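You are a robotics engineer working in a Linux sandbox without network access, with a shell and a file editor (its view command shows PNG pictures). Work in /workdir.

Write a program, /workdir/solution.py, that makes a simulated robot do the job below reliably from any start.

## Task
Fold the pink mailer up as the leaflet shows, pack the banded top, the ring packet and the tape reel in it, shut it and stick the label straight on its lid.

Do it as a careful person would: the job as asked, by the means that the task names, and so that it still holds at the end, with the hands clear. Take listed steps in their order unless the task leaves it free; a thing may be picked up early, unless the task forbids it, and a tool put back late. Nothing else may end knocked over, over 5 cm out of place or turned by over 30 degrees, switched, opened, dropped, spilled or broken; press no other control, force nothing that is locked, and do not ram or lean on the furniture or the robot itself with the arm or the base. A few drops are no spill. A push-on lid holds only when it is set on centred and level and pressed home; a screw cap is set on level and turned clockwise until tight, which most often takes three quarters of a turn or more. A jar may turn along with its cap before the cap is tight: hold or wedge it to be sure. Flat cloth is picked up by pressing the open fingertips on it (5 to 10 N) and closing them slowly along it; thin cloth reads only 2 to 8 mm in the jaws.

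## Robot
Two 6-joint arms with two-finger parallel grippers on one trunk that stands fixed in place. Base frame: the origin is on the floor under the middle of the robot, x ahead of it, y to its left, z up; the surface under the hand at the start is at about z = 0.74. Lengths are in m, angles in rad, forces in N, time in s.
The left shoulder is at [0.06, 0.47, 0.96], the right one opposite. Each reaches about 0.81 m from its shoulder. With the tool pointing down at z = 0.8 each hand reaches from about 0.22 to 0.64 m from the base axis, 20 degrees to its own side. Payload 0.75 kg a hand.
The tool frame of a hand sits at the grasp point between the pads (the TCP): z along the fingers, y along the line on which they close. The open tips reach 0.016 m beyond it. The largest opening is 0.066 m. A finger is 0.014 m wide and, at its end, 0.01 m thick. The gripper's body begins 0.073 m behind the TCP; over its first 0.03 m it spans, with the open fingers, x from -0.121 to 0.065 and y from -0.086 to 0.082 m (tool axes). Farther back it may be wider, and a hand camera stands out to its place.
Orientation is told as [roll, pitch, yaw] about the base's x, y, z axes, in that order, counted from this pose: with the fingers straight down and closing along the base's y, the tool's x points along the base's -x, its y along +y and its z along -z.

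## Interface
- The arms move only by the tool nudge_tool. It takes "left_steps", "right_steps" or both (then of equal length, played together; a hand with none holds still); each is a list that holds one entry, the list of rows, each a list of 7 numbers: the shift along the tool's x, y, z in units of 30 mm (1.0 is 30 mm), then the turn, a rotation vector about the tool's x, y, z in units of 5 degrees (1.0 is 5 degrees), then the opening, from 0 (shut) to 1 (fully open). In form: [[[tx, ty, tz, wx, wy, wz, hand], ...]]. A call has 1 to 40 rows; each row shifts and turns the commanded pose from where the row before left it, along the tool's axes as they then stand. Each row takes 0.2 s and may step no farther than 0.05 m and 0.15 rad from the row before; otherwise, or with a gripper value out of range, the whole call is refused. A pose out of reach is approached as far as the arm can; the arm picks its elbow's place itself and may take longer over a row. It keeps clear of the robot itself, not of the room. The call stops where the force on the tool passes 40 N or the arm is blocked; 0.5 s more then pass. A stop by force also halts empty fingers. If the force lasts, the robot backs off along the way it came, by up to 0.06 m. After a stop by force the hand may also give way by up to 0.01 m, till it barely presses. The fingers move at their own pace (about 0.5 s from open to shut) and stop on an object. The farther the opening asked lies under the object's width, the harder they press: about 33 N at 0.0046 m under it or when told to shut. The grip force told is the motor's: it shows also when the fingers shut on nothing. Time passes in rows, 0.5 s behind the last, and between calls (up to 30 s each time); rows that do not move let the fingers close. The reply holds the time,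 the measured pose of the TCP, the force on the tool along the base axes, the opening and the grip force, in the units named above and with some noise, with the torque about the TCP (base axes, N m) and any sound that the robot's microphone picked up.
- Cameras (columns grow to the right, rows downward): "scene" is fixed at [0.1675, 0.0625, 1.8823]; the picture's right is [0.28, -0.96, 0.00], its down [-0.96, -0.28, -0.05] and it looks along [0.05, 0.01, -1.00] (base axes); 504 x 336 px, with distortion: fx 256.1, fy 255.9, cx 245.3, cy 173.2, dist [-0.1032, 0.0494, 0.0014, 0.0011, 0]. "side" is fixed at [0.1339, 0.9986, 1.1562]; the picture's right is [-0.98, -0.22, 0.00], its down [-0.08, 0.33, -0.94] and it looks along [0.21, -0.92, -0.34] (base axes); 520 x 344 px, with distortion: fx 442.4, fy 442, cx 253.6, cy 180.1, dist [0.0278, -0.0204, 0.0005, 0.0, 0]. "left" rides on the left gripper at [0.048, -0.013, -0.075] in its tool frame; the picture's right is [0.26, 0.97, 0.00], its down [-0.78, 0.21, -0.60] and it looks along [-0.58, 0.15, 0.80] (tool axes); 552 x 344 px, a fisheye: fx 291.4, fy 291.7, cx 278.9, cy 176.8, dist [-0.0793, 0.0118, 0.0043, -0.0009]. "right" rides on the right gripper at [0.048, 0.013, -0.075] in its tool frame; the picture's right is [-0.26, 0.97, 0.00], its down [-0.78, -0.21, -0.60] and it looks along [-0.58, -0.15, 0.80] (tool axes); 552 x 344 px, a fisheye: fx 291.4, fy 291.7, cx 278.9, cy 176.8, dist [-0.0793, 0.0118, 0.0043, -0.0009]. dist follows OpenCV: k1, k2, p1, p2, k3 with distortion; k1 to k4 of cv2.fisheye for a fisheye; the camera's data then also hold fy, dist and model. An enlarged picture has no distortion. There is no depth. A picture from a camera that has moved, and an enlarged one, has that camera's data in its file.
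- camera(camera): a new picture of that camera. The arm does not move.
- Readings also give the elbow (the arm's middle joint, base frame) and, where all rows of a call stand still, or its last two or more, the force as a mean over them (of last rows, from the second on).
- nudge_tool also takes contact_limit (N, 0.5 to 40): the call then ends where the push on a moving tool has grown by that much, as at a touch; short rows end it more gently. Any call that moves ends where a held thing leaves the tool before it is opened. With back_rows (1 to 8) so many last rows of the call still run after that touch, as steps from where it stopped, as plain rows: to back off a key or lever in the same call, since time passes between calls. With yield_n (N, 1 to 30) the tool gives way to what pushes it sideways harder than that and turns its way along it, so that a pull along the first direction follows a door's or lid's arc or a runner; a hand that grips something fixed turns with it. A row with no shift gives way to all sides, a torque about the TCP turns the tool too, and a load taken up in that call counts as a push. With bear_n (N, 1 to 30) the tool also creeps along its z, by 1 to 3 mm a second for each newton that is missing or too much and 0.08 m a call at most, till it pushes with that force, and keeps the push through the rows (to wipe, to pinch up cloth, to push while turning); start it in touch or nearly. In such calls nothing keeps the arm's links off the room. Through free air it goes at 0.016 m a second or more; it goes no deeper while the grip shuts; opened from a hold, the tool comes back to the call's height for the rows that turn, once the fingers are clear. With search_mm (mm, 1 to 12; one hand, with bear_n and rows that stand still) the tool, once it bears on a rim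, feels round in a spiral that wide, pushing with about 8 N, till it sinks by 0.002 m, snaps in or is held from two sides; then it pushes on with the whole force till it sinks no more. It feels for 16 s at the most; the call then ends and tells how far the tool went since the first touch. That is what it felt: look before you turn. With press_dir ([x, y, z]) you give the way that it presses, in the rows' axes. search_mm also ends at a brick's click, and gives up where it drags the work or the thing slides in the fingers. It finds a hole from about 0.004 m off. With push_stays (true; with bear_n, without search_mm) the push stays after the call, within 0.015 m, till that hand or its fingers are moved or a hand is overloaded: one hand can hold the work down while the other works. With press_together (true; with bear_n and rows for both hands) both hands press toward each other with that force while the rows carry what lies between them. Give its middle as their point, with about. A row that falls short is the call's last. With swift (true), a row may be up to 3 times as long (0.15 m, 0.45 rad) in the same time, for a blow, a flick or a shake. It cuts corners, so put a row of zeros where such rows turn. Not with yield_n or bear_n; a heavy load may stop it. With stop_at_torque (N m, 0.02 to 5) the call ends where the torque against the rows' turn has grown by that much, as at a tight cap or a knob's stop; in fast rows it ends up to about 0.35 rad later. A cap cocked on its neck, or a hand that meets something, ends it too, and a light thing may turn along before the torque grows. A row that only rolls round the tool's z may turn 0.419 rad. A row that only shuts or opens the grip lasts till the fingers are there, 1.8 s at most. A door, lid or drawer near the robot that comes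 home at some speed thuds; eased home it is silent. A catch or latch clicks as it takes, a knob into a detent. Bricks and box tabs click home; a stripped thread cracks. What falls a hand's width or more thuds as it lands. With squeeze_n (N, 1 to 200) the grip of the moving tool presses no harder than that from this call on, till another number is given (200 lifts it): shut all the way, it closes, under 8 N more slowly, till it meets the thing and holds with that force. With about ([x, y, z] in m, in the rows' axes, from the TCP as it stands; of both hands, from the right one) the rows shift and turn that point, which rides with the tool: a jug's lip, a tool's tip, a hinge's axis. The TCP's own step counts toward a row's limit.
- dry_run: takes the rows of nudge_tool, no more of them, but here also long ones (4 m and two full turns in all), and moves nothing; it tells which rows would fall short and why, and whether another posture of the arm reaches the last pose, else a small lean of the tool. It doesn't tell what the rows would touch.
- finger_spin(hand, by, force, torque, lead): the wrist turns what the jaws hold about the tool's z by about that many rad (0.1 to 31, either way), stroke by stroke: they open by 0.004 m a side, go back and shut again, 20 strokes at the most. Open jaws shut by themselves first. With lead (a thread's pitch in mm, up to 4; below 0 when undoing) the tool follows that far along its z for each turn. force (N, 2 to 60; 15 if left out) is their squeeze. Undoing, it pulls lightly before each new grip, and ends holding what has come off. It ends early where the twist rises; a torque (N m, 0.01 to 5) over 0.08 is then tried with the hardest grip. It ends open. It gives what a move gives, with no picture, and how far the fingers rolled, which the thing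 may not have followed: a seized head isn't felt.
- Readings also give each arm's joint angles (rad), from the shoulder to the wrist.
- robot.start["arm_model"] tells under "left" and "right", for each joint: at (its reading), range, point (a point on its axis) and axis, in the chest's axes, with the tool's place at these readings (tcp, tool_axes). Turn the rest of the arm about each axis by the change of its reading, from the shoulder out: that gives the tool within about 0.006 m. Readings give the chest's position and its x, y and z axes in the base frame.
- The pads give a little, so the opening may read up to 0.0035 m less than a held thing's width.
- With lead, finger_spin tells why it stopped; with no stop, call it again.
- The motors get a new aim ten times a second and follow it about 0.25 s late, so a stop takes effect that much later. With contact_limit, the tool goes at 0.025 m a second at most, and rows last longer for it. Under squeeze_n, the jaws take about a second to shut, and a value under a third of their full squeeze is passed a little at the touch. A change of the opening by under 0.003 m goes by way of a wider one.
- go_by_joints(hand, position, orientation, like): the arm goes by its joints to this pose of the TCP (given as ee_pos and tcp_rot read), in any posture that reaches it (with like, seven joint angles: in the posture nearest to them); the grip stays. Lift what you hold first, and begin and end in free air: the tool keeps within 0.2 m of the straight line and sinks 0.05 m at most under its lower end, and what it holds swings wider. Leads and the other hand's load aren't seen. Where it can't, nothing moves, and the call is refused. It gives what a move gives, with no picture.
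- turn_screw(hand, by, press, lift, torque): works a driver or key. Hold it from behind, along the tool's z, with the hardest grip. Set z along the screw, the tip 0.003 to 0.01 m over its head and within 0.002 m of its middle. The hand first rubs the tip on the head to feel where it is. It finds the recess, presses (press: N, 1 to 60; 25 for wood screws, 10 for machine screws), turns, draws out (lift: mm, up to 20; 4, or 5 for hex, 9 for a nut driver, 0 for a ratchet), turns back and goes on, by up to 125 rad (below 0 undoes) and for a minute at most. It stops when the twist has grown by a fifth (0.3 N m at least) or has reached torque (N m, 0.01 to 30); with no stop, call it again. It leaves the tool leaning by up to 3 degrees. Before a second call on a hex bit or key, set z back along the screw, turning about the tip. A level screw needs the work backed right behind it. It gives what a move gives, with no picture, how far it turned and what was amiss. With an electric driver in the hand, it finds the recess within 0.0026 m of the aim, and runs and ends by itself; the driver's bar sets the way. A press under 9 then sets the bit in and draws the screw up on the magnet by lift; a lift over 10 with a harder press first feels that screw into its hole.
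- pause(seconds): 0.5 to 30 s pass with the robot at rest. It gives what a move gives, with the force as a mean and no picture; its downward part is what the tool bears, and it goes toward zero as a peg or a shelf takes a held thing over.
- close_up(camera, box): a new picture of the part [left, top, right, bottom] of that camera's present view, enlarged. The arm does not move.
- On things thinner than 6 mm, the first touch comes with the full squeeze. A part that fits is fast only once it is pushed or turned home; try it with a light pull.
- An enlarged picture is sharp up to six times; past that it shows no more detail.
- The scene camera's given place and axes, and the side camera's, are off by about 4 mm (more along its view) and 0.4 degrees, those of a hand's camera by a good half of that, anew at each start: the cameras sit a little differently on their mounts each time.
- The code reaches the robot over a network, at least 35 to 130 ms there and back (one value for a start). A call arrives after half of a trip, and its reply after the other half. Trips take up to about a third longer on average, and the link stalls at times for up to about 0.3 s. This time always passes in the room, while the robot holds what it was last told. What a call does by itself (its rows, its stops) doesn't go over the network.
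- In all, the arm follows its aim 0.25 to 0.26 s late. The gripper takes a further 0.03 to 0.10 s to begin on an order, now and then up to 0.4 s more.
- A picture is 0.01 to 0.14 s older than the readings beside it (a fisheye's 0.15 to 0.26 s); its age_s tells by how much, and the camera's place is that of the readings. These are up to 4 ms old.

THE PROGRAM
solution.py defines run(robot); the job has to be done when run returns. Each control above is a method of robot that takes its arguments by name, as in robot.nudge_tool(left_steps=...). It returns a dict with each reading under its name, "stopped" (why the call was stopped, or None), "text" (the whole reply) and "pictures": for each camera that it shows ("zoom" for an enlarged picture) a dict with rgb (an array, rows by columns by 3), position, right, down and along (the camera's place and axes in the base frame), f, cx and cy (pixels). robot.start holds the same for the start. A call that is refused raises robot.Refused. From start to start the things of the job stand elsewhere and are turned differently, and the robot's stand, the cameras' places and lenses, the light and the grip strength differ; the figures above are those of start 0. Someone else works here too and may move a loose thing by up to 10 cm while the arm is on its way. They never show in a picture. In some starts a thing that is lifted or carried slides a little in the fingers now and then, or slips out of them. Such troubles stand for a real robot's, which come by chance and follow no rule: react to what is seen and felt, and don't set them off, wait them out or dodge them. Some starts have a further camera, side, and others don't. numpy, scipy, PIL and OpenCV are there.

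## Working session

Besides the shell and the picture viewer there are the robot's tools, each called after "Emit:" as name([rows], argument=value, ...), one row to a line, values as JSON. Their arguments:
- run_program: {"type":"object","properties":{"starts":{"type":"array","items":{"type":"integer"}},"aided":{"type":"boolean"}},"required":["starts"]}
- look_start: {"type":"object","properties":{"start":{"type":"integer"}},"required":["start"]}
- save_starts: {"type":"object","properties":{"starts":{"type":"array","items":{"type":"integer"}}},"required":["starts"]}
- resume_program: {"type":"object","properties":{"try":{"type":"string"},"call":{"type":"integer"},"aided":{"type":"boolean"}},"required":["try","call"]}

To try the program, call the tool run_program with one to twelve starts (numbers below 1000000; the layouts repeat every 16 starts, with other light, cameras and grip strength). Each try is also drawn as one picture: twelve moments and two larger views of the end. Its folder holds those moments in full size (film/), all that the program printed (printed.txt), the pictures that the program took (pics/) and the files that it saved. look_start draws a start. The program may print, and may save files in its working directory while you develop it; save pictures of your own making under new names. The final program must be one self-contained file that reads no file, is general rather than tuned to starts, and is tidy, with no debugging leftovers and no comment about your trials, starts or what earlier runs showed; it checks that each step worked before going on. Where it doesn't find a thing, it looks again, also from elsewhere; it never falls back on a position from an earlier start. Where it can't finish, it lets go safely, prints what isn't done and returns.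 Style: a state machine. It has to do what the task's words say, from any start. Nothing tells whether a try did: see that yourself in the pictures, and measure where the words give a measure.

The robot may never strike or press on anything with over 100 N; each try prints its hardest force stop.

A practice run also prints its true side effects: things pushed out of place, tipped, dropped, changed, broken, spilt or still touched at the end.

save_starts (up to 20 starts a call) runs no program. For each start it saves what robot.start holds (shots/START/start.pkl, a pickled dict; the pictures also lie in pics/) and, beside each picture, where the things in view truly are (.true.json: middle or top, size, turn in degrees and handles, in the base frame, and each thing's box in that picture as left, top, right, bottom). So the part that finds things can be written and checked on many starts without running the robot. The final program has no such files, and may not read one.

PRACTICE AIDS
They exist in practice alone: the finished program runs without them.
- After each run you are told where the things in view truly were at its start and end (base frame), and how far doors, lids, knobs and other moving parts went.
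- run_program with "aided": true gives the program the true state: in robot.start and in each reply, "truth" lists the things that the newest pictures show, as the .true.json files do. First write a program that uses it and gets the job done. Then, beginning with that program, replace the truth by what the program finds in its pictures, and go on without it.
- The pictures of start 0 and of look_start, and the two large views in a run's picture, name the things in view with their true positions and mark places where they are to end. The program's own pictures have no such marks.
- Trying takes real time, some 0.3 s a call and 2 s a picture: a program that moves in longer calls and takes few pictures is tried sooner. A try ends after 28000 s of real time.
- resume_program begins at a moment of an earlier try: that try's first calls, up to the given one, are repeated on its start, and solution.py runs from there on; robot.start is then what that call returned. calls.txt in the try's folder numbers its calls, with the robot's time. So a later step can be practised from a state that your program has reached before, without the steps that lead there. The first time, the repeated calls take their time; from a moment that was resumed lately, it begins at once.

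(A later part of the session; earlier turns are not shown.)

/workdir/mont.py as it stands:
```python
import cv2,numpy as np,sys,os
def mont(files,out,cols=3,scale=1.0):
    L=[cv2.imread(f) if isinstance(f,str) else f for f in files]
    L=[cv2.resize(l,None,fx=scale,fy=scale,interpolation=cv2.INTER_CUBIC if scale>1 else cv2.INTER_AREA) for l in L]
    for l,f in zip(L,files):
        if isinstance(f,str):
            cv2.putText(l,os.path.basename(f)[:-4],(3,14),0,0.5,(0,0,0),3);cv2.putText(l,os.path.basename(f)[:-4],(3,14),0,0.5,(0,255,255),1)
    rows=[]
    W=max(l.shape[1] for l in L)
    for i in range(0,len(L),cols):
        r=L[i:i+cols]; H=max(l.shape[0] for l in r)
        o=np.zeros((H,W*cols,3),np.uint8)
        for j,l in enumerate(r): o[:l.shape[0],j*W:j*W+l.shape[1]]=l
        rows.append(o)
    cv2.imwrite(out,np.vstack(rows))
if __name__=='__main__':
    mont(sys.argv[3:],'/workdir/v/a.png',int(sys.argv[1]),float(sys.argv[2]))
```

```bash
cd /workdir; for s in 99 106 98; do echo "## $s"; grep -E "press_lid|press_home|lay_label|dab|smooth|stick_label|see_label" runs/111_start$s/trace.txt | grep -v " >" | tail -32 | sed -E 's/(LBE|LFE|RBE|RFE|LI|LO|LT|RI|RO|RT)[0-9]+ //g' | cut -c1-210; tail -12 runs/111_start$s/notes.txt | cut -c1-200; done
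```

```text
## 99
462 t960 look_aside<press_home: L(-184,-1,239) e(1,1,1) F(-2,-4,-1) w66 | F88 LW94 Lid33 Tk65 | box(3,3,1) y-1.1 t0 top(2,10,11) y-93 t0 packet(6,7,28) y176 t0 reel(2,7,44) y-128 t0 label(359,-14,75) y-90 t0
506 t1025 look_aside<press_home: L(-184,-3,239) e(0,0,0) F(-1,-7,-1) w66 | F84 LW94 Lid72 Tk102 | box(4,-3,1) y-0.6 t0 top(3,4,11) y-97 t0 packet(6,2,28) y172 t0 reel(2,2,44) y-132 t0 label(358,8,75) y-90 t0
509 t1031 press_lid<press_home: L(-1,-19,115) e(-1,0,-1) F(-7,-6,0) w0 | B91 F84 LW94 Lid72 RW91 Tk102 | box(4,-7,1) y-0.6 t0 
511 t1039 press_lid<press_home: L(-2,-23,75) e(-2,0,-3) F(-2,-1,12) w0 | B91 F84 LW94 Lid92 Tk88 | box(4,-7,1) y-0.6 t0 
513 t1041 press_lid<press_home: L(-18,-23,152) e(2,1,4) F(1,1,-6) w0 | B91 F84 LW94 Lid92 Tk88 | box(4,-7,1) y-0.6 t0 
516 t1045 look_aside<press_home: L(-182,2,236) e(0,-1,-1) F(2,9,1) w66 | B91 LW94 Lid92 Tk88 | box(4,-7,1) y-0.6 t0 top(2,1,11) y-97 t0 packet(7,-3,28) y172 t0 reel(3,-2,44) y-132 t0 label(359,4,75) y-90 t0
525 t1058 peel<stick_label: R(379,-27,163) e(-1,-1,-1) F(-1,2,1) w66 | Lid92 RW91 | box(3,-6,1) y-0.9 t0 top(1,2,11) y-97 t0 packet(6,-1,28) y172 t0 reel(2,-1,44) y-132 t0 label(358,4,75) y-90 t0
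529 t1064 peel<stick_label: R(415,-18,81) e(1,1,2) F(2,0,3) w20 | RW91 | box(3,-6,1) y-0.9 t0 top(1,2,11) y-97 t0 packet(6,-1,28) y172 t0 reel(2,-1,44) y-132 t0 label(358,4,75) y-90 t0
530 t1064 peel<stick_label: R(414,-20,78) e(0,0,-1) F(0,-2,4) w20 | RW91 | box(3,-6,1) y-0.9 t0 top(1,2,11) y-97 t0 packet(6,-1,28) y172 t0 reel(2,-1,44) y-132 t0 label(358,4,75) y-90 t0
531 t1070 peel<stick_label: R(377,-18,160) e(-1,-1,0) F(0,0,-5) w0 | Lid92 RW91 | box(3,-6,1) y-0.9 t0 top(1,2,11) y-97 t0 packet(6,-1,28) y172 t0 reel(2,-1,44) y-132 t0 label(361,3,152) y-91 t34
532 t1075 lay_label<stick_label: R(34,-35,105) e(1,-1,-1) F(4,-4,3) w0 | B91 F84 Lid92 RW91 Tk88 | box(3,-6,1) y-0.9 t0 top(1,2,11) y-97 t0 packet(6,-1,28) y172 t0 reel(2,-1,44) y-132 t0 label(23,-8,97) y-99 t2
533 t1076 lay_label<stick_label: R(33,-34,105) e(0,0,-1) F(4,-2,3) w0 | B91 F84 Lid92 RW91 Tk88 | box(3,-6,1) y-0.9 t0 top(1,2,11) y-97 t0 packet(6,-1,28) y172 t0 reel(2,-1,44) y-132 t0 label(22,-7,96) y-99 t22
534 t1077 lay_label<stick_label: R(32,-35,107) e(-1,-1,1) F(4,-3,2) w0 | B91 F84 Lid92 RW91 Tk88 | box(3,-6,1) y-0.9 t0 top(1,2,11) y-97 t0 packet(6,-1,28) y172 t0 reel(2,-1,44) y-132 t0 label(21,-10,98) y-98 t
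535 t1078 lay_label<stick_label: R(32,-35,107) e(-1,-1,1) F(-1,1,-3) w0 | B91 F84 Lid92 RW91 Tk88 | box(3,-6,1) y-0.9 t0 top(1,2,11) y-97 t0 packet(6,-1,28) y172 t0 reel(2,-1,44) y-132 t0 label(21,-9,98) y-99 t
537 t1079 lay_label<stick_label: R(36,-30,105) e(2,0,-1) F(4,-3,4) w0 | B91 F84 Lid92 RW91 Tk88 | box(3,-6,1) y-0.9 t0 top(1,2,11) y-97 t0 packet(6,-1,28) y172 t0 reel(2,-1,44) y-132 t0 label(25,-3,96) y-98 t22
538 t1080 lay_label<stick_label: R(34,-30,108) e(0,0,2) F(1,1,-6) w0 | B91 F84 Lid92 RW91 Tk88 | box(3,-6,1) y-0.9 t0 top(1,2,11) y-97 t0 packet(6,-1,28) y172 t0 reel(2,-1,44) y-132 t0 label(23,-4,99) y-98 t22
539 t1081 lay_label<stick_label: R(34,-30,108) e(-1,0,2) F(0,0,4) w0 | B91 F84 Lid92 RW91 Tk88 | box(3,-6,1) y-0.9 t0 top(1,2,11) y-97 t0 packet(6,-1,28) y172 t0 reel(2,-1,44) y-132 t0 label(23,-3,100) y-98 t21
540 t1082 lay_label<stick_label: R(34,-30,106) e(0,0,0) F(1,-2,4) w0 | B91 F84 Lid92 RW91 Tk88 | box(3,-6,1) y-0.9 t0 top(1,2,11) y-97 t0 packet(6,-1,28) y172 t0 reel(2,-1,44) y-132 t0 label(23,-3,97) y-98 t22
542 t1083 lay_label<stick_label: R(34,-31,89) e(-1,-1,-1) F(3,-3,5) w0 | B91 F84 Lid92 RW91 Tk88 | box(3,-6,1) y-0.9 t0 top(1,2,11) y-97 t0 packet(6,-1,28) y172 t0 reel(2,-1,44) y-132 t0 label(21,-3,84) y-98 t1
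544 t1087 lay_label<stick_label: L(3,0,92) e(2,-1,0) F(-5,-6,2) w46 R(33,-31,89) e(-1,-1,-1) F(2,-2,3) w0 | B91 F84 Lid92 RW91 Tk88 | box(3,-6,1) y-0.9 t0 top(1,2,11) y-97 t0 packet(6,-1,28) y172 t0 reel(2,-1,4
545 t1088 lay_label<stick_label: L(2,0,91) e(1,-1,-1) F(-4,-4,-2) w46 R(33,-31,89) e(-1,-1,-1) F(3,-2,4) w0 | B91 F84 Lid92 RW91 Tk88 | box(3,-6,1) y-0.9 t0 top(1,2,11) y-97 t0 packet(6,-1,28) y172 t0 reel(2,-1
546 t1089 lay_label<stick_label: L(2,1,92) e(1,0,0) F(6,5,-4) w46 R(33,-31,89) e(-1,-1,-1) F(3,-1,3) w0 | B91 F84 Lid92 RW91 Tk88 | box(3,-6,1) y-0.9 t0 top(1,2,11) y-97 t0 packet(6,-1,28) y172 t0 reel(2,-1,44)
547 t1091 lay_label<stick_label: L(0,-1,79) e(-1,-2,-1) F(-3,-4,12) w45 R(34,-28,88) e(0,2,-2) F(2,-3,4) w0 | B91 F84 Lid92 RW91 Tk88 | box(3,-6,1) y-0.9 t0 top(2,2,11) y-97 t0 packet(6,-1,28) y171 t0 reel(2,-1
548 t1095 lay_label<stick_label: L(1,-1,79) e(0,-1,-1) F(-3,-3,14) w45 R(125,-30,132) e(0,0,2) F(-5,4,-6) w10 | B91 F84 LW94 Lid92 RW91 Tk88 | box(3,-6,1) y-0.9 t0 top(2,2,11) y-97 t0 packet(6,0,28) y171 t0 ree
549 t1097 lay_label<stick_label: L(-8,2,132) e(1,2,2) F(1,1,-5) w46 R(125,-30,133) e(1,0,3) F(-4,3,-6) w10 | B91 LW94 Lid92 RW91 Tk88 | box(3,-6,1) y-0.9 t0 top(2,2,11) y-97 t0 packet(6,0,28) y171 t0 reel(2,0,4
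557 t1116 dab<smooth_label: L(-1,31,76) e(0,-2,2) F(-4,-4,16) w0 | B90 LW94 Lid93 RW91 Tk87 | box(5,-4,1) y-1.1 t0 top(3,4,11) y-97 t0 packet(7,1,28) y171 t0 reel(3,2,44) y-132 t0 label(24,0,74) y-98 t3
558 t1125 dab<smooth_label: L(14,-30,73) e(-1,0,-1) F(2,1,15) w0 | B87 F84 Lid96 RW91 Tk83 | box(6,-4,1) y-1.1 t0 top(5,3,11) y-97 t0 packet(8,0,28) y172 t0 reel(4,1,44) y-132 t0 label(26,3,74) y-98 t3
559 t1134 dab<smooth_label: L(28,33,78) e(-1,0,-1) F(6,5,-3) w0 | B85 F84 LW94 Lid93 RW91 Tk85 | box(9,-2,1) y-1.1 t0 top(7,5,11) y-97 t0 packet(11,3,28) y172 t0 reel(6,3,44) y-132 t0 label(29,8,77) y-97 t2
560 t1142 dab<smooth_label: L(43,-30,83) e(0,0,0) F(1,0,-5) w0 | B84 F84 Lid92 RW91 Tk86 | box(11,-5,1) y-3.1 t0 top(9,1,11) y-99 t0 packet(13,-1,28) y170 t0 reel(8,-1,44) y-134 t0 label(31,5,79) y-99 t4
561 t1144 dab<smooth_label: L(43,-30,145) e(-1,0,2) F(1,0,-5) w0 | F84 Lid92 RW91 Tk86 | box(11,-5,1) y-3.1 t0 top(9,1,11) y-99 t0 packet(13,-1,28) y170 t0 reel(8,-1,44) y-134 t0 label(31,5,79) y-99 t4
  [521] look (2,2,0) 0.84 B91 || LBE89 LFE89 LI85 LW94 LO90 LT94 RT87 | box(3,-6,1) y-0.9 t0
  label fit [-1.915 -4.875 -2.6  ]
  label fit [ 0.079 -0.053 -2.351]
== [549] t1097 smooth_label
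  [552] look (0,0,0) 0.73 B90 || LBE89 LFE89 LI85 LW94 LO90 LT94 RT93 | box(3,-5,1) y-1.1 t0
  [554] look (-3,2,0) 0.72 B90 || LBE89 LFE89 LI85 LW94 LO90 LT94 RT93 | box(3,-5,1) y-1.2 t0
  label fit [ 1.218  0.842 -0.564]
  [563] look (2,-8,-2) 0.73 B86 || LBE89 LFE89 LI85 LW93 LO90 LT94 RT92 | box(4,-9,1) y-0.7 t0
  [565] look (-2,2,0) 0.75 B87 || LBE89 LFE89 LI85 LW93 LO90 LT94 RT92 | box(4,-9,1) y-0.5 t0
  label fit [1.777 2.197 1.43 ]
END undone: [] t1146 LBE89 LFE89 LI85 LW93 LO90 LT94 RT92 | box(4,-9,1) y-0.5 t0
    label-lid (20,2,2) yaw 1.0 tilt 4 [0.816, 0.822]
## 106
438 t898 look_aside<press_home: L(-183,-1,241) e(1,1,1) F(-2,-4,-1) w66 | B91 LW90 Lid33 Tk65 | box(-1,4,1) y0.2 t0 top(-3,7,11) y-92 t0 packet(2,12,28) y178 t0 reel(0,7,44) y-119 t0 label(361,-68,75) y-90 t0
477 t956 look_aside<press_home: L(-183,-1,241) e(0,1,0) F(0,-7,0) w66 | B91 LW90 Lid37 Tk68 | box(-2,4,1) y0.4 t0 top(-5,8,11) y-104 t0 packet(0,12,28) y166 t0 reel(-2,6,44) y-130 t0 label(372,12,75) y-90 t0
518 t1013 look_aside<press_home: L(-184,-1,242) e(0,2,1) F(0,-6,-1) w66 | B90 LW90 Lid36 Tk68 | box(-3,4,1) y0.2 t0 top(-5,9,11) y-106 t0 packet(-1,14,28) y164 t0 reel(-2,7,44) y-133 t0 label(369,30,75) y-90 t0
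555 t1070 look_aside<press_home: L(-183,-1,242) e(0,1,1) F(0,-5,0) w66 | B91 LW90 Lid60 Tk105 | box(-4,4,1) y0.9 t0 top(-6,9,11) y-108 t0 packet(-1,13,28) y162 t0 reel(-2,7,44) y-135 t0 label(369,39,75) y-90 t0
558 t1076 press_lid<press_home: L(-2,-12,127) e(-2,-2,-4) F(-2,-3,3) w0 | B91 F84 LW90 Lid60 RW92 Tk105 | box(-3,2,1) y0.9 t0 
560 t1077 press_lid<press_home: L(1,-11,129) e(1,0,-2) F(1,1,-4) w0 | B91 F84 LW90 Lid60 RW92 Tk105 | box(-3,2,1) y0.9 t0 
562 t1078 press_lid<press_home: L(2,-11,133) e(2,0,2) F(1,2,-5) w0 | B91 F84 LW90 Lid60 RW92 Tk105 | box(-3,2,1) y0.9 t0 
564 t1079 press_lid<press_home: L(2,-12,130) e(2,-1,-1) F(5,8,0) w0 | B91 F84 LW90 Lid60 RW92 Tk105 | box(-3,2,1) y0.9 t0 
566 t1087 press_lid<press_home: L(0,-24,72) e(0,-1,-6) F(1,1,9) w0 | B91 F84 LW90 Lid92 RW92 Tk88 | box(-4,0,1) y0.9 t0 
568 t1089 press_lid<press_home: L(-19,-22,149) e(1,2,2) F(1,1,-5) w0 | B91 F84 LW90 Lid92 Tk88 | box(-4,0,1) y0.9 t0 
571 t1093 look_aside<press_home: L(-181,-1,232) e(0,0,2) F(1,5,-3) w66 | B91 LW90 Lid92 Tk88 | box(-4,0,1) y0.9 t0 top(-6,5,11) y-108 t0 packet(-1,9,28) y162 t0 reel(-3,3,44) y-135 t0 label(370,37,75) y-90 t0
578 t1104 peel<stick_label: R(403,0,162) e(0,0,0) F(-1,-1,0) w66 | RW92 | box(-3,4,1) y0.9 t0 top(-6,8,11) y-108 t0 packet(-1,12,28) y162 t0 reel(-2,6,44) y-135 t0 label(371,40,75) y-90 t0
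582 t1110 peel<stick_label: R(435,17,80) e(0,-1,1) F(0,-2,3) w20 | RW92 | box(-3,4,1) y0.9 t0 top(-6,8,11) y-108 t0 packet(-1,12,28) y162 t0 reel(-2,6,44) y-135 t0 label(371,40,75) y-90 t0
583 t1116 peel<stick_label: R(399,12,159) e(0,-1,-1) F(0,-1,-5) w0 | RW92 | box(-3,4,1) y0.9 t0 top(-6,8,11) y-108 t0 packet(-1,12,28) y162 t0 reel(-2,6,44) y-135 t0 label(374,39,150) y-93 t34
584 t1121 lay_label<stick_label: R(35,-34,105) e(2,-1,-1) F(4,0,3) w0 | B91 F84 Lid92 RW92 Tk88 | box(-3,4,1) y0.9 t0 top(-6,8,11) y-108 t0 packet(-1,12,28) y162 t0 reel(-2,6,44) y-135 t0 label(21,1,97) y-113 t
585 t1122 lay_label<stick_label: R(33,-35,105) e(0,-1,-1) F(5,-1,3) w0 | B91 F84 Lid92 RW92 Tk88 | box(-3,4,1) y0.9 t0 top(-6,8,11) y-108 t0 packet(-1,12,28) y162 t0 reel(-2,6,44) y-135 t0 label(18,-1,97) y-112
586 t1122 lay_label<stick_label: R(33,-34,106) e(0,0,0) F(0,0,-4) w0 | B91 F84 Lid92 RW92 Tk88 | box(-3,4,1) y0.9 t0 top(-6,8,11) y-108 t0 packet(-1,12,28) y162 t0 reel(-2,6,44) y-135 t0 label(19,0,97) y-113 t2
588 t1123 lay_label<stick_label: R(36,-29,105) e(1,0,-1) F(2,0,1) w0 | B91 F84 Lid92 RW92 Tk88 | box(-3,4,1) y0.9 t0 top(-6,8,11) y-108 t0 packet(-1,12,28) y162 t0 reel(-2,6,44) y-135 t0 label(20,5,97) y-110 t2
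589 t1124 lay_label<stick_label: R(35,-30,107) e(0,-1,1) F(4,-1,4) w0 | B91 F84 Lid92 RW92 Tk88 | box(-3,4,1) y0.9 t0 top(-6,8,11) y-108 t0 packet(-1,12,28) y162 t0 reel(-2,6,44) y-135 t0 label(19,4,99) y-110 t
590 t1125 lay_label<stick_label: R(35,-30,107) e(-1,-1,1) F(5,-2,3) w0 | B91 F84 Lid92 RW92 Tk88 | box(-3,4,1) y0.9 t0 top(-6,8,11) y-108 t0 packet(-1,12,28) y162 t0 reel(-2,6,44) y-135 t0 label(19,3,99) y-110 
591 t1126 lay_label<stick_label: R(35,-29,107) e(0,0,1) F(3,-1,2) w0 | B91 F84 Lid92 RW92 Tk88 | box(-3,4,1) y0.9 t0 top(-6,8,11) y-108 t0 packet(-1,12,28) y162 t0 reel(-2,6,44) y-135 t0 label(19,4,99) y-110 t2
593 t1128 lay_label<stick_label: R(36,-28,90) e(0,1,0) F(5,-2,4) w0 | B91 F84 Lid92 RW92 Tk88 | box(-3,4,1) y0.9 t0 top(-6,8,11) y-108 t0 packet(-1,12,28) y162 t0 reel(-2,6,44) y-135 t0 label(18,5,85) y-110 t17
595 t1132 lay_label<stick_label: L(2,3,92) e(1,1,0) F(-3,-7,2) w46 R(34,-28,91) e(-1,1,1) F(4,-1,4) w0 | B91 F84 Lid92 RW92 Tk88 | box(-3,4,1) y0.9 t0 top(-6,8,11) y-108 t0 packet(-1,12,28) y162 t0 reel(-2,6,44
596 t1132 lay_label<stick_label: L(1,1,91) e(0,0,-1) F(2,3,-3) w46 R(34,-28,91) e(-1,1,1) F(4,-1,4) w0 | B91 F84 Lid92 RW92 Tk88 | box(-3,4,1) y0.9 t0 top(-6,8,11) y-108 t0 packet(-1,12,28) y162 t0 reel(-2,6,44
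597 t1134 lay_label<stick_label: L(0,1,77) e(-1,-1,-3) F(-2,-3,9) w46 R(35,-28,90) e(-1,1,0) F(3,-2,3) w0 | B91 F84 Lid92 RW92 Tk88 | box(-3,4,1) y0.9 t0 top(-6,8,11) y-108 t0 packet(-1,12,28) y162 t0 reel(-2,6
598 t1139 lay_label<stick_label: L(0,1,76) e(-1,-1,-4) F(-2,-2,9) w46 R(125,-30,130) e(-1,-1,0) F(-4,1,-7) w9 | B91 F84 LW90 Lid92 RW92 Tk88 | box(-3,4,1) y0.9 t0 top(-6,8,11) y-108 t0 packet(-1,12,28) y162 t0 
599 t1140 lay_label<stick_label: L(-8,3,132) e(1,2,2) F(1,1,-5) w46 R(126,-30,130) e(0,-1,0) F(-5,2,-6) w9 | B91 LW90 Lid92 RW92 Tk88 | box(-3,4,1) y0.9 t0 top(-6,8,11) y-108 t0 packet(-1,12,28) y162 t0 reel(-2
607 t1159 dab<smooth_label: L(-2,34,73) e(-2,0,-1) F(-4,-8,13) w0 | B89 LW90 Lid94 RW92 Tk86 | box(-3,4,2) y-0.1 t0 top(-5,8,12) y-108 t0 packet(-1,12,28) y162 t0 reel(-2,7,44) y-135 t0 label(20,8,74) y-109 t3
608 t1168 dab<smooth_label: L(14,-31,70) e(-1,-1,-4) F(-3,-3,6) w0 | B87 F84 Lid96 RW92 Tk83 | box(-4,3,1) y-0.1 t0 top(-5,7,11) y-108 t0 packet(-1,12,28) y162 t0 reel(-2,6,44) y-135 t0 label(20,10,74) y-109 t3
609 t1176 dab<smooth_label: L(27,35,78) e(-2,1,-1) F(9,14,-2) w0 | B84 F84 Lid93 RW92 Tk85 | box(-4,2,1) y-0.1 t0 top(-6,7,11) y-108 t0 packet(-2,12,28) y162 t0 reel(-3,6,44) y-135 t0 label(19,13,78) y-109 t3
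610 t1185 dab<smooth_label: L(44,-30,85) e(0,0,2) F(4,4,-4) w0 | B84 F84 Lid92 RW92 Tk85 | box(-4,0,1) y-1.1 t0 top(-6,5,11) y-109 t0 packet(-1,9,28) y161 t0 reel(-3,4,44) y-136 t0 label(20,11,79) y-110 t3
611 t1187 dab<smooth_label: L(43,-31,143) e(0,-1,0) F(2,1,-4) w0 | B84 F84 Lid92 RW92 Tk85 | box(-4,0,1) y-1.1 t0 top(-6,5,11) y-109 t0 packet(-1,9,28) y161 t0 reel(-3,4,44) y-136 t0 label(20,11,79) y-110 t3
  [574] look (-2,2,0) 0.79 B90 || LBE89 LFE90 LI86 LW90 LO90 LT94 | box(-3,4,1) y0.9 t0
  label fit [-1.511 -4.4   -4.52 ]
  label fit [-0.695  0.1   -2.084]
== [599] t1140 smooth_label
  [602] look (0,0,0) 0.72 B90 || LBE89 LFE90 LI86 LW90 LO90 LT94 RT92 | box(-3,4,1) y0.9 t0
  [604] look (0,0,0) 0.71 B90 || LBE89 LFE90 LI86 LW90 LO90 LT94 | box(-3,4,1) y0.9 t0
  label fit [1.869 0.398 0.724]
  [613] look (-2,1,-1) 0.63 B84 || LBE89 LFE89 LI86 LW90 LO90 LT94 | box(-4,2,1) y-0.1 t0
  [615] look (-8,3,-1) 0.63 B84 || LBE89 LFE89 LI86 LW90 LO90 LT94 | box(-4,2,1) y-0.2 t0
  label fit [1.822 1.045 0.277]
END undone: [] t1188 LBE89 LFE89 LI86 LW90 LO90 LT94 | box(-4,2,1) y-0.2 t0
    label-lid (23,1,2) yaw 1.0 tilt 3 [0.816, 0.821]
## 98
538 t1051 look_aside<press_home: L(-183,-1,240) e(0,2,1) F(-2,-5,-2) w66 | LW93 Lid60 Tk104 | box(2,0,1) y0.3 t0 top(3,5,11) y-100 t0 packet(6,5,28) y171 t0 reel(5,6,44) y-120 t0 label(413,-10,75) y-90 t0
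541 t1056 press_lid<press_home: L(-2,-12,129) e(-2,-1,-2) F(-5,-3,1) w0 | B91 F84 LW93 Lid60 RW89 Tk104 | box(3,-1,1) y0.3 t0 
543 t1057 press_lid<press_home: L(1,-11,130) e(1,0,-1) F(-6,-5,1) w0 | B91 F84 LW93 Lid60 RW89 Tk104 | box(3,-1,1) y0.3 t0 
545 t1066 press_lid<press_home: L(-2,-26,70) e(-2,-2,-8) F(-1,1,7) w0 | B91 F84 LW93 Lid92 RW89 Tk88 | box(2,-3,1) y0.3 t0 
547 t1068 press_lid<press_home: L(-20,-23,150) e(0,0,2) F(1,0,-4) w0 | B91 F84 LW93 Lid92 Tk88 | box(2,-3,1) y0.3 t0 
550 t1072 look_aside<press_home: L(-182,2,235) e(0,-1,0) F(2,5,0) w66 | B91 LW93 Lid92 | box(2,-3,1) y0.3 t0 top(2,3,11) y-100 t0 packet(4,3,28) y171 t0 reel(5,4,44) y-120 t0 label(413,-11,75) y-90 t0
557 t1082 peel<stick_label: R(438,-47,162) e(0,-1,-1) F(-1,3,3) w66 | RW89 | box(4,0,1) y0.3 t0 top(4,5,11) y-100 t0 packet(6,5,28) y171 t0 reel(7,6,44) y-120 t0 label(415,-9,75) y-90 t0
562 t1088 peel<stick_label: R(470,-34,80) e(1,2,1) F(1,2,2) w20 | RW89 | box(4,0,1) y0.3 t0 top(4,5,11) y-100 t0 packet(6,5,28) y171 t0 reel(7,6,44) y-120 t0 label(415,-9,75) y-90 t0
563 t1089 peel<stick_label: R(469,-35,79) e(0,1,0) F(0,0,3) w20 | RW89 | box(4,0,1) y0.3 t0 top(4,5,11) y-100 t0 packet(6,5,28) y171 t0 reel(7,6,44) y-120 t0 label(415,-9,75) y-90 t0
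564 t1094 peel<stick_label: R(432,-37,159) e(-1,-2,-1) F(0,-1,-5) w0 | RW89 | box(4,0,1) y0.3 t0 top(4,5,11) y-100 t0 packet(6,5,28) y171 t0 reel(7,6,44) y-120 t0 label(421,-11,143) y-85 t39
565 t1100 lay_label<stick_label: R(33,-35,105) e(0,-1,-1) F(5,-2,3) w0 | B91 F84 Lid92 RW89 Tk88 | box(4,0,1) y0.3 t0 top(4,5,11) y-100 t0 packet(6,5,28) y171 t0 reel(7,6,44) y-120 t0 label(24,-4,96) y-96 t22
566 t1101 lay_label<stick_label: R(33,-33,105) e(0,0,-1) F(2,-1,-4) w0 | B91 F84 Lid92 RW89 Tk88 | box(4,0,1) y0.3 t0 top(4,5,11) y-100 t0 packet(6,5,28) y171 t0 reel(7,6,44) y-120 t0 label(23,-3,96) y-97 t22
567 t1102 lay_label<stick_label: R(32,-32,107) e(-1,2,1) F(-5,3,-6) w0 | B91 F84 Lid92 RW89 Tk88 | box(4,0,1) y0.3 t0 top(4,5,11) y-100 t0 packet(6,5,28) y171 t0 reel(7,6,44) y-120 t0 label(23,-2,99) y-97 t22
568 t1102 lay_label<stick_label: R(32,-34,107) e(-1,-1,1) F(-5,3,-7) w0 | B91 F84 Lid92 RW89 Tk88 | box(4,0,1) y0.3 t0 top(4,5,11) y-100 t0 packet(6,5,28) y171 t0 reel(7,6,44) y-120 t0 label(23,-3,98) y-97 t22
570 t1103 lay_label<stick_label: R(32,-31,106) e(-1,-1,0) F(-4,3,-7) w0 | B91 F84 Lid92 RW89 Tk88 | box(4,0,1) y0.3 t0 top(4,5,11) y-100 t0 packet(6,5,28) y171 t0 reel(7,6,44) y-120 t0 label(24,0,97) y-100 t22
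571 t1104 lay_label<stick_label: R(32,-31,106) e(0,-1,0) F(-5,3,-8) w0 | B91 F84 Lid92 RW89 Tk88 | box(4,0,1) y0.3 t0 top(4,5,11) y-100 t0 packet(6,5,28) y171 t0 reel(7,6,44) y-120 t0 label(24,1,97) y-100 t22
572 t1105 lay_label<stick_label: R(32,-32,106) e(0,-2,0) F(-4,1,-7) w0 | B91 F84 Lid92 RW89 Tk88 | box(4,0,1) y0.3 t0 top(4,5,11) y-100 t0 packet(6,5,28) y171 t0 reel(7,6,44) y-120 t0 label(24,0,97) y-100 t22
573 t1106 lay_label<stick_label: R(32,-29,106) e(0,1,0) F(-5,3,-5) w0 | B91 F84 Lid92 RW89 Tk88 | box(4,0,1) y0.3 t0 top(4,5,11) y-100 t0 packet(6,5,28) y171 t0 reel(7,6,44) y-120 t0 label(25,2,97) y-100 t22
575 t1107 lay_label<stick_label: R(33,-32,105) e(1,-1,-1) F(0,0,-4) w0 | B91 F84 Lid92 RW89 Tk88 | box(4,0,1) y0.3 t0 top(4,5,11) y-100 t0 packet(6,5,28) y171 t0 reel(7,6,44) y-120 t0 label(25,-1,97) y-99 t22
576 t1108 lay_label<stick_label: R(32,-32,105) e(0,-1,-1) F(2,-1,-4) w0 | B91 F84 Lid92 RW89 Tk88 | box(4,0,1) y0.3 t0 top(4,5,11) y-100 t0 packet(6,5,28) y171 t0 reel(7,6,44) y-120 t0 label(25,-1,97) y-99 t22
577 t1108 lay_label<stick_label: R(32,-32,105) e(0,-1,-1) F(3,-1,-4) w0 | B91 F84 Lid92 RW89 Tk88 | box(4,0,1) y0.3 t0 top(4,5,11) y-100 t0 packet(6,5,28) y171 t0 reel(7,6,44) y-120 t0 label(24,0,98) y-100 t22
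578 t1109 lay_label<stick_label: R(31,-31,108) e(-1,0,2) F(1,-2,-2) w0 | B91 F84 Lid92 RW89 Tk88 | box(4,0,1) y0.3 t0 top(4,5,11) y-100 t0 packet(6,5,28) y171 t0 reel(7,6,44) y-120 t0 label(23,1,99) y-99 t22
580 t1111 lay_label<stick_label: R(32,-28,90) e(0,3,0) F(5,-2,4) w0 | B91 F84 Lid92 RW89 Tk88 | box(4,0,1) y0.3 t0 top(4,5,11) y-100 t0 packet(6,5,28) y171 t0 reel(7,6,44) y-120 t0 label(23,3,85) y-100 t16
582 t1115 lay_label<stick_label: L(1,0,92) e(0,-1,0) F(-4,-6,2) w46 R(32,-28,91) e(0,3,1) F(4,0,4) w0 | B91 F84 Lid92 RW89 Tk88 | box(4,0,1) y0.3 t0 top(4,5,11) y-100 t0 packet(6,5,28) y171 t0 reel(7,6,44) y-12
583 t1117 lay_label<stick_label: L(-1,-1,75) e(-2,-3,-5) F(-1,-2,6) w46 R(31,-28,91) e(-1,2,1) F(3,-1,4) w0 | B91 F84 Lid92 RW89 Tk88 | box(4,0,1) y0.3 t0 top(4,5,11) y-100 t0 packet(6,5,28) y171 t0 reel(7,6,44
584 t1121 lay_label<stick_label: L(-1,-1,74) e(-2,-2,-6) F(-2,-3,6) w46 R(121,-30,129) e(-1,0,-1) F(-5,3,-6) w10 | B91 F84 LW93 Lid92 RW89 Tk88 | box(4,0,1) y0.3 t0 top(4,5,11) y-100 t0 packet(6,5,28) y171 t0 r
585 t1123 lay_label<stick_label: L(-8,3,131) e(1,1,1) F(0,1,-5) w46 R(121,-31,130) e(-1,-1,0) F(-4,2,-5) w10 | B91 LW93 Lid92 RW89 Tk88 | box(4,0,1) y0.3 t0 top(4,5,11) y-100 t0 packet(6,5,28) y171 t0 reel(7,6,
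591 t1140 dab<smooth_label: L(-3,34,72) e(-3,-1,-6) F(-1,0,9) w0 | B91 LW93 Lid92 RW89 Tk88 | box(4,0,1) y-0.1 t0 top(4,5,11) y-100 t0 packet(6,5,28) y171 t0 reel(7,7,44) y-120 t0 label(25,4,74) y-99 t3
592 t1149 dab<smooth_label: L(11,-33,70) e(-3,-3,-9) F(1,1,4) w0 | B91 F84 Lid92 RW89 Tk88 | box(3,0,1) y-0.1 t0 top(3,5,11) y-100 t0 packet(5,4,28) y171 t0 reel(6,5,44) y-120 t0 label(25,3,74) y-99 t3
593 t1157 dab<smooth_label: L(27,36,80) e(-1,1,-3) F(1,1,-5) w0 | B91 F84 Lid92 RW89 Tk88 | box(3,-1,1) y-0.1 t0 top(3,4,11) y-100 t0 packet(5,4,28) y170 t0 reel(6,5,44) y-120 t0 label(24,2,74) y-99 t3
594 t1166 dab<smooth_label: L(44,-28,89) e(0,1,2) F(0,1,-5) w0 | B91 F84 Lid92 RW89 Tk88 | box(2,-1,1) y-0.1 t0 top(2,4,11) y-100 t0 packet(4,4,28) y170 t0 reel(5,5,44) y-120 t0 label(23,2,74) y-99 t3
595 t1168 dab<smooth_label: L(44,-27,149) e(0,2,2) F(1,1,-5) w0 | B91 F84 Lid92 RW89 Tk88 | box(2,-1,1) y-0.1 t0 top(2,4,11) y-100 t0 packet(4,4,28) y170 t0 reel(5,5,44) y-120 t0 label(23,2,74) y-99 t3
  [553] look (0,3,0) 0.90 B90 || LBE89 LFE90 LI86 LW93 LO90 LT93 RT84 | box(4,0,1) y0.3 t0
  [560] peel<stick_label right hand would fall short: row 1, 2, 3 (row 1: the arm would meet the robot's body; short by 0.007 m and 0.035 rad; another posture of the arm reaches the last pose)
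  label fit [-1.906 -4.973  1.162]
  label fit [ 0.471  1.907 -2.345]
  label fit [-1.513 -0.854 -1.509]
== [585] t1123 smooth_label
  [588] look (0,0,0) 0.80 B90 || LBE89 LFE90 LI86 LW93 LO90 LT93 RT84 | box(4,0,1) y-0.1 t0
  label fit [1.758 0.795 0.521]
  [597] look (-1,2,0) 0.79 B89 || LBE89 LFE90 LI86 LW93 LO90 LT93 RT84 | box(4,0,1) y-0.0 t0
  label fit [1.777 0.616 0.495]
END undone: [] t1169 LBE89 LFE90 LI86 LW93 LO90 LT93 RT84 | box(4,0,1) y-0.0 t0
    label-lid (21,4,2) yaw 1.0 tilt 3 [0.812, 0.816]
```

```bash
cd /workdir; ls runs/111_start99 | grep -E "end|png" | tail; python mont.py 3 1 runs/111_start99/s*_end_*.png runs/111_start106/s*_end_*.png runs/111_start98/s*_end_*.png
```

```text
s438_tuck_in_side.png
s455_tuck_in_side.png
s457_tuck_in_side.png
s464_trouble_scene.png
s465_trouble_side.png
s510_press_lid_side.png
s512_press_lid_side.png
s514_press_lid_side.png
s567_end_scene.png
s568_end_side.png
```

View /workdir/v/a.png

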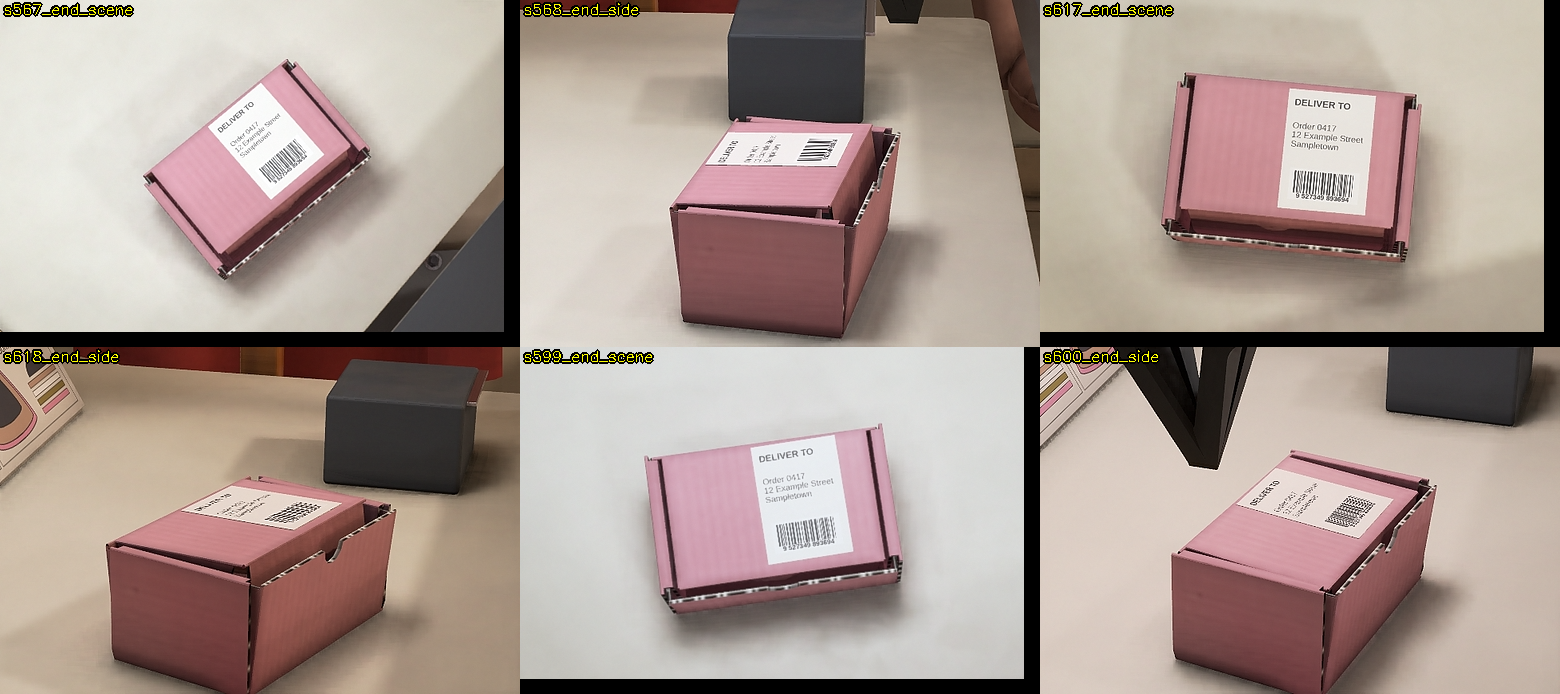

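```bash
cd /workdir; grep -h ASIDE runs/111_*/notes.txt runs/10[1-9]_*/notes.txt | grep -E "Lid(8[5-9]|9[0-9]|10[0-9]) .*\|\|" | sed -E 's/(LBE|LFE|RBE|RFE|LI|LO|LT|RI|RO|RT|LW|RW)[0-9]+ //g' | cut -c1-120 | head -30; for s in 103 105 107 101; do echo "## $s"; grep -E "pinch_wing" runs/111_start$s/trace.txt | grep -v " >" | sed -E 's/(LBE|LFE|RBE|RFE|LI|LO|LT|RI|RO|RT)[0-9]+ //g; s/pinch_wing<fold_wing//' | cut -c1-190; done
```

```text
  [574] ASIDE (-2,1,-2) 0.94 B88 F91 Lid88 Tk86 || B90 Lid92 | box(1,-2,1) y0.9 t0
  [491] ASIDE (0,-3,0) 0.94 B91 F83 Lid92 Tk86 || B91 Lid92 Tk88 | box(-11,-8,1) y0.5 t0
  [504] ASIDE (-1,-1,0) 0.97 B91 F84 Lid92 Tk86 || B91 Lid92 | box(-7,-2,1) y0.4 t0
  [572] ASIDE (-1,-1,1) 0.96 B91 F84 Lid92 Tk86 || B91 Lid92 Tk88 | box(-5,1,1) y0.3 t0
  [582] ASIDE (-3,-5,0) 0.97 B90 F84 Lid92 Tk86 || B91 Lid92 | box(-5,-4,1) y-0.1 t0
  [536] ASIDE (-1,-2,0) 0.97 B90 F85 Lid92 Tk86 || B91 Lid82 Tk96 | box(-9,4,1) y0.3 t0
  [551] ASIDE (-2,11,0) 0.96 B89 F86 Lid88 Tk86 || B91 Lid92 | box(12,1,1) y0.4 t0
  [517] ASIDE (-1,-6,-1) 0.97 B90 F85 Lid92 Tk86 || B91 Lid92 Tk88 | box(-2,-7,1) y-0.1 t0
  [445] ASIDE (0,2,0) 0.97 B89 F85 Lid95 Tk82 || B91 Lid92 | box(1,0,1) y-0.1 t0
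  [455] ASIDE (0,3,0) 0.97 B89 F86 Lid97 Tk82 || B91 Lid92 | box(1,1,1) y0.0 t0
  [397] ASIDE (2,-4,0) 0.98 B88 F82 Lid95 Tk82 || B89 Lid94 Tk85 | box(-5,-8,1) y-0.4 t0
  [404] ASIDE (0,-4,0) 0.97 B88 F82 Lid97 Tk82 || B89 Lid94 Tk85 | box(-5,-8,1) y-0.4 t0
  [438] ASIDE (-2,-1,0) 0.94 B90 F87 Lid95 Tk82 || B91 F85 Lid92 Tk88 | box(-1,-9,1) y0.4 t0
  [447] ASIDE (1,-1,0) 0.97 B91 F84 Lid97 Tk82 || B91 F85 Lid92 Tk88 | box(-1,-10,1) y-0.4 t0
  [436] ASIDE (0,-3,0) 0.96 B90 F89 Lid97 Tk82 || B91 F89 Lid92 | box(-6,1,1) y0.6 t0
  [561] ASIDE (-8,-4,0) 0.96 B91 F85 Lid85 Tk77 || B91 F84 Lid92 Tk88 | box(-4,-1,1) y-0.7 t0
  [568] ASIDE (0,-3,0) 0.97 B91 F84 Lid97 Tk82 || B91 F84 Lid92 Tk88 | box(-2,0,1) y-0.6 t0
  [489] ASIDE (3,-2,0) 0.90 B90 F87 Lid95 Tk82 || B91 F85 Lid92 Tk88 | box(0,-2,1) y-0.4 t0
  [496] ASIDE (0,-2,1) 0.94 B91 F85 Lid97 Tk82 || B91 F85 Lid92 Tk88 | box(1,-2,1) y-1.1 t0
  [626] ASIDE (0,0,-1) 0.96 B90 F84 Lid95 Tk82 || Lid92 Tk88 | box(1,0,1) y0.2 t0
  [633] ASIDE (0,1,-1) 0.97 B90 F84 Lid97 Tk82 || B91 Lid92 | box(1,0,1) y0.1 t0
## 103
377 t784 : L(-76,-13,79) e(-1,1,-1) F(1,0,19) w47 R(116,92,127) e(0,0,1) F(5,-5,3) w36 | B88 F91 LW-5 | box(-5,0,1) y1.1 t0 
378 t792 : L(-77,-12,80) e(-1,2,0) F(-1,-1,20) w47 R(56,56,131) e(2,5,0) F(5,-4,2) w9 | LW-5 RW157 Tk54 | box(-5,0,2) y1.1 t1 
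379 t795 : L(-77,-12,80) e(-1,2,0) F(1,0,19) w47 R(190,45,174) e(0,1,0) F(-4,6,-4) w36 | B86 F91 LW-5 Tk54 | box(-5,0,2) y1.1 t0 
401 t832 : L(-115,97,123) e(1,-1,-1) F(-2,-7,2) w37 R(78,-16,79) e(2,1,-1) F(2,0,18) w47 | F91 LW-5 RW89 | box(-4,0,2) y1.7 t0 
402 t833 : L(-115,99,123) e(1,1,-2) F(2,7,-5) w37 R(78,-16,79) e(2,1,-1) F(2,-1,18) w47 | B86 F91 LW-5 RW89 | box(-4,0,2) y1.7 t0 
403 t834 : L(-115,98,125) e(1,0,1) F(3,9,-5) w37 R(78,-16,78) e(2,1,-2) F(1,0,18) w47 | B86 F91 LW-5 RW89 | box(-4,0,2) y1.7 t0 
404 t841 : L(-80,83,131) e(-26,26,1) F(-11,-2,5) w8 R(82,-11,77) e(7,6,-3) F(8,-2,22) w46 | LW29 RW89 | box(-1,20,3) y-10.3 t1 
405 t844 : L(-190,53,175) e(0,1,1) F(1,7,-4) w36 R(81,-13,77) e(5,4,-3) F(1,-1,17) w48 | B91 F91 LW43 RW89 | box(-3,12,3) y-5.3 t1 
429 t884 : L(-116,83,126) e(0,0,-2) F(-2,-7,3) w36 R(75,-15,80) e(-1,-1,0) F(2,-1,19) w47 | F91 LW43 RW90 | box(-3,-1,1) y0.4 t0 
430 t885 : L(-115,85,130) e(1,2,2) F(2,9,-5) w36 R(75,-15,80) e(-1,-1,0) F(3,-1,20) w47 | F91 LW43 RW90 | box(-3,-1,1) y0.4 t0 
431 t886 : L(-116,83,128) e(0,0,0) F(0,4,0) w36 R(75,-15,80) e(-1,-1,0) F(2,-1,19) w47 | F91 LW43 RW90 | box(-3,-1,1) y0.4 t0 
432 t893 : L(-60,46,129) e(-6,4,-1) F(-5,-6,3) w8 R(75,-15,79) e(0,-1,-1) F(4,-2,20) w47 | LW160 RW89 Tk54 | box(-4,0,2) y0.4 t0 
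433 t896 : L(-191,33,174) e(-1,0,0) F(1,8,-4) w36 R(75,-15,79) e(0,-1,-1) F(3,-1,19) w47 | B90 F91 RW89 Tk54 | box(-4,0,1) y0.4 t0 
## 105
361 t802 : L(-75,-16,78) e(0,0,-2) F(0,-1,18) w47 R(115,92,126) e(-1,-1,1) F(4,-6,3) w37 | B88 F91 | box(2,-9,2) y0.5 t0 
362 t810 : L(-76,-15,78) e(-1,1,-2) F(-1,0,18) w47 R(54,54,131) e(0,3,0) F(4,-3,2) w13 | RW153 Tk55 | box(2,-8,2) y0.5 t0 
363 t813 : L(-75,-15,78) e(0,1,-2) F(0,0,18) w47 R(190,46,175) e(0,1,1) F(-3,6,-4) w36 | B86 F91 Tk55 | box(2,-8,1) y0.5 t0 
384 t851 : L(-116,96,122) e(0,-1,-2) F(-2,-6,3) w36 R(75,-15,81) e(0,1,1) F(2,-3,18) w48 | F91 RW93 | box(2,-7,1) y1.0 t0 
385 t852 : L(-115,98,123) e(1,0,-1) F(-1,-4,0) w36 R(75,-15,81) e(0,1,1) F(0,0,19) w48 | B86 F91 RW93 | box(2,-7,1) y1.0 t0 
386 t859 : L(-58,63,130) e(-4,6,0) F(-4,-5,3) w8 R(77,-15,80) e(2,1,0) F(3,-1,20) w48 | LW15 Lid8 RW94 Tk55 | box(3,-5,1) y-0.0 t0 
387 t862 : L(-190,54,175) e(0,1,1) F(2,7,-4) w36 R(77,-15,79) e(2,1,-1) F(1,-1,19) w48 | B91 F91 LW7 RW93 | box(-5,-22,2) y11.0 t0 
412 t904 : L(-117,86,130) e(-1,-1,-1) F(-4,-4,3) w36 R(76,-17,80) e(0,0,0) F(-2,1,20) w47 | F91 LW7 RW94 | box(1,-9,2) y0.2 t0 
413 t905 : L(-115,88,131) e(1,0,-1) F(-2,-4,2) w36 R(76,-17,80) e(0,0,0) F(-1,2,19) w47 | B91 F91 LW7 RW94 | box(1,-9,2) y0.2 t0 
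414 t912 : L(-55,49,129) e(-1,3,0) F(-4,-4,3) w9 R(77,-16,80) e(1,0,0) F(1,-1,21) w47 | LW162 RW93 Tk54 | box(1,-8,4) y0.2 t2 
415 t915 : L(-189,33,171) e(1,0,0) F(3,5,-4) w36 R(76,-17,80) e(0,-1,0) F(0,-1,19) w47 | B89 F91 RW93 Tk54 | box(2,-9,3) y0.2 t1 
## 107
379 t802 : L(-76,-14,80) e(1,1,0) F(0,1,18) w48 R(115,92,126) e(-1,0,1) F(3,-5,3) w36 | B88 F90 LW-4 | box(-1,-4,1) y0.2 t0 
380 t803 : L(-76,-14,80) e(1,1,0) F(0,1,18) w48 R(114,93,127) e(-2,1,2) F(-1,3,1) w36 | B88 F90 LW-4 | box(-1,-4,1) y0.2 t0 
381 t804 : L(-76,-14,80) e(1,1,0) F(0,0,18) w48 R(115,93,125) e(-1,0,0) F(-2,4,0) w36 | B88 F90 LW-4 | box(-1,-4,1) y0.2 t0 
382 t811 : L(-77,-14,79) e(0,1,-1) F(0,2,19) w48 R(55,55,130) e(1,4,-1) F(3,-1,3) w9 | LW-3 RW162 Tk55 | box(-1,-3,2) y0.2 t0 
383 t814 : L(-77,-14,79) e(0,1,-1) F(0,1,17) w48 R(190,46,176) e(0,0,1) F(-4,7,-3) w37 | B86 F90 LW-3 Tk55 | box(-1,-4,2) y0.2 t0 
404 t852 : L(-116,98,123) e(0,-1,-1) F(-2,-7,3) w37 R(76,-14,79) e(1,1,-1) F(1,-2,18) w48 | B86 F90 LW-3 RW92 | box(0,-3,2) y1.3 t0 
405 t859 : L(-74,77,139) e(-20,19,9) F(-10,-5,9) w8 R(79,-14,77) e(3,2,-3) F(3,-1,19) w47 | F90 LW7 RW92 | box(3,1,1) y-1.7 t0 
406 t862 : L(-188,56,175) e(2,2,0) F(2,8,-4) w36 R(79,-14,77) e(4,2,-3) F(1,1,16) w48 | B91 F90 RW92 | box(-4,-11,2) y7.3 t0 
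433 t904 : L(-117,86,128) e(-1,0,-2) F(-3,-5,2) w36 R(74,-14,79) e(-1,0,-1) F(0,1,18) w48 | F90 RW95 | box(1,-3,2) y0.6 t0 
434 t905 : L(-115,86,128) e(1,0,-1) F(0,-1,-4) w36 R(74,-14,79) e(-1,0,-1) F(-1,1,18) w48 | F90 RW95 | box(1,-3,2) y0.6 t0 
435 t912 : L(-57,49,129) e(-3,4,-1) F(-4,-5,2) w8 R(76,-15,78) e(1,0,-2) F(0,0,19) w48 | LW163 RW92 Tk54 | box(1,-3,3) y0.6 t1 
436 t915 : L(-190,34,175) e(0,0,2) F(2,5,-4) w36 R(76,-15,78) e(0,0,-2) F(-1,1,17) w48 | B89 F90 RW92 Tk54 | box(1,-3,2) y0.6 t1 
465 t961 : L(-116,91,127) e(0,0,0) F(-3,-6,3) w37 R(75,-15,79) e(0,0,-1) F(0,-1,18) w48 | F90 LW92 RW92 | box(1,-3,2) y0.0 t0 
466 t968 : L(-55,51,130) e(-1,0,-1) F(-4,-5,2) w9 R(76,-14,79) e(1,1,-1) F(0,-1,18) w48 | LW163 RW92 Tk54 | box(1,-3,2) y0.0 t0 
467 t971 : L(-191,45,174) e(-1,1,-1) F(3,7,-4) w36 R(76,-15,79) e(1,0,-1) F(0,-1,18) w48 | B88 F90 RW92 Tk54 | box(1,-3,2) y0.0 t0 
## 101
362 t753 : L(-77,-14,80) e(-1,0,0) F(0,0,21) w48 R(115,90,125) e(-1,-1,-2) F(3,-5,3) w36 | F91 LW-4 | box(-6,-7,1) y0.5 t0 
363 t754 : L(-77,-14,80) e(-1,0,0) F(0,0,20) w48 R(114,91,128) e(-2,0,2) F(-4,7,-6) w36 | B89 F91 LW-4 | box(-6,-7,1) y0.5 t0 
364 t755 : L(-77,-14,80) e(-1,0,0) F(-1,0,21) w48 R(115,92,129) e(-1,1,3) F(-2,4,-4) w36 | B89 F91 LW-4 | box(-6,-7,1) y0.5 t0 
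365 t756 : L(-77,-14,79) e(-1,0,-1) F(0,-1,20) w48 R(116,92,128) e(0,1,1) F(-1,3,0) w36 | B89 F91 LW-4 | box(-6,-7,1) y0.5 t0 
366 t763 : L(-79,-13,80) e(-4,2,0) F(-4,-2,23) w48 R(64,62,130) e(10,13,0) F(8,-4,4) w9 | LW-4 RW101 | box(-6,-3,6) y2.5 t3 
367 t766 : L(-79,-13,80) e(-3,1,0) F(0,1,21) w48 R(190,42,174) e(0,-1,-1) F(-1,3,-4) w36 | B89 F91 LW-5 Tk54 | box(-6,-3,4) y2.5 t2 
392 t806 : L(-77,-10,80) e(-2,2,0) F(-1,0,21) w47 R(115,90,126) e(-1,-1,-1) F(4,-6,3) w36 | B89 F91 LW-4 RW57 | box(-5,-8,3) y-0.6 t1 
393 t807 : L(-77,-10,80) e(-2,2,0) F(-2,1,22) w47 R(115,90,125) e(-1,0,-1) F(0,-2,-2) w36 | B89 F91 LW-4 RW57 | box(-5,-8,3) y-0.6 t1 
394 t808 : L(-77,-10,80) e(-2,2,0) F(0,0,20) w47 R(116,92,126) e(0,2,-1) F(-5,8,-5) w36 | B89 F91 LW-4 RW57 | box(-5,-8,3) y-0.6 t1 
395 t809 : L(-77,-10,80) e(-1,2,0) F(-1,0,20) w47 R(118,91,126) e(2,1,-1) F(-4,5,-5) w36 | B89 F91 LW-4 RW57 | box(-5,-8,3) y-0.6 t1 
396 t816 : L(-77,-10,80) e(-2,3,0) F(-2,0,22) w47 R(56,53,131) e(2,3,0) F(5,-6,3) w8 | LW-4 RW162 Tk53 | box(-5,-7,3) y-0.6 t1 
397 t819 : L(-77,-10,80) e(-1,2,0) F(0,1,21) w47 R(190,44,175) e(0,1,1) F(-4,7,-5) w36 | B87 F91 LW-4 Tk53 | box(-5,-8,3) y-0.6 t1 
416 t854 : L(-116,96,124) e(0,0,0) F(-2,-7,2) w36 R(75,-14,80) e(-1,-1,0) F(0,0,20) w47 | B87 F91 LW-4 RW91 | box(-5,-7,1) y1.5 t0 
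417 t861 : L(-56,58,129) e(-2,3,-1) F(-2,-1,2) w9 R(75,-14,79) e(-1,-1,-1) F(3,0,20) w47 | LW163 RW91 Tk53 | box(-5,-7,2) y1.5 t0 
418 t864 : L(-190,49,174) e(0,-1,0) F(2,8,-4) w36 R(75,-13,80) e(-1,0,0) F(2,-2,20) w47 | B84 F91 RW91 Tk53 | box(-5,-7,1) y1.5 t0 
```

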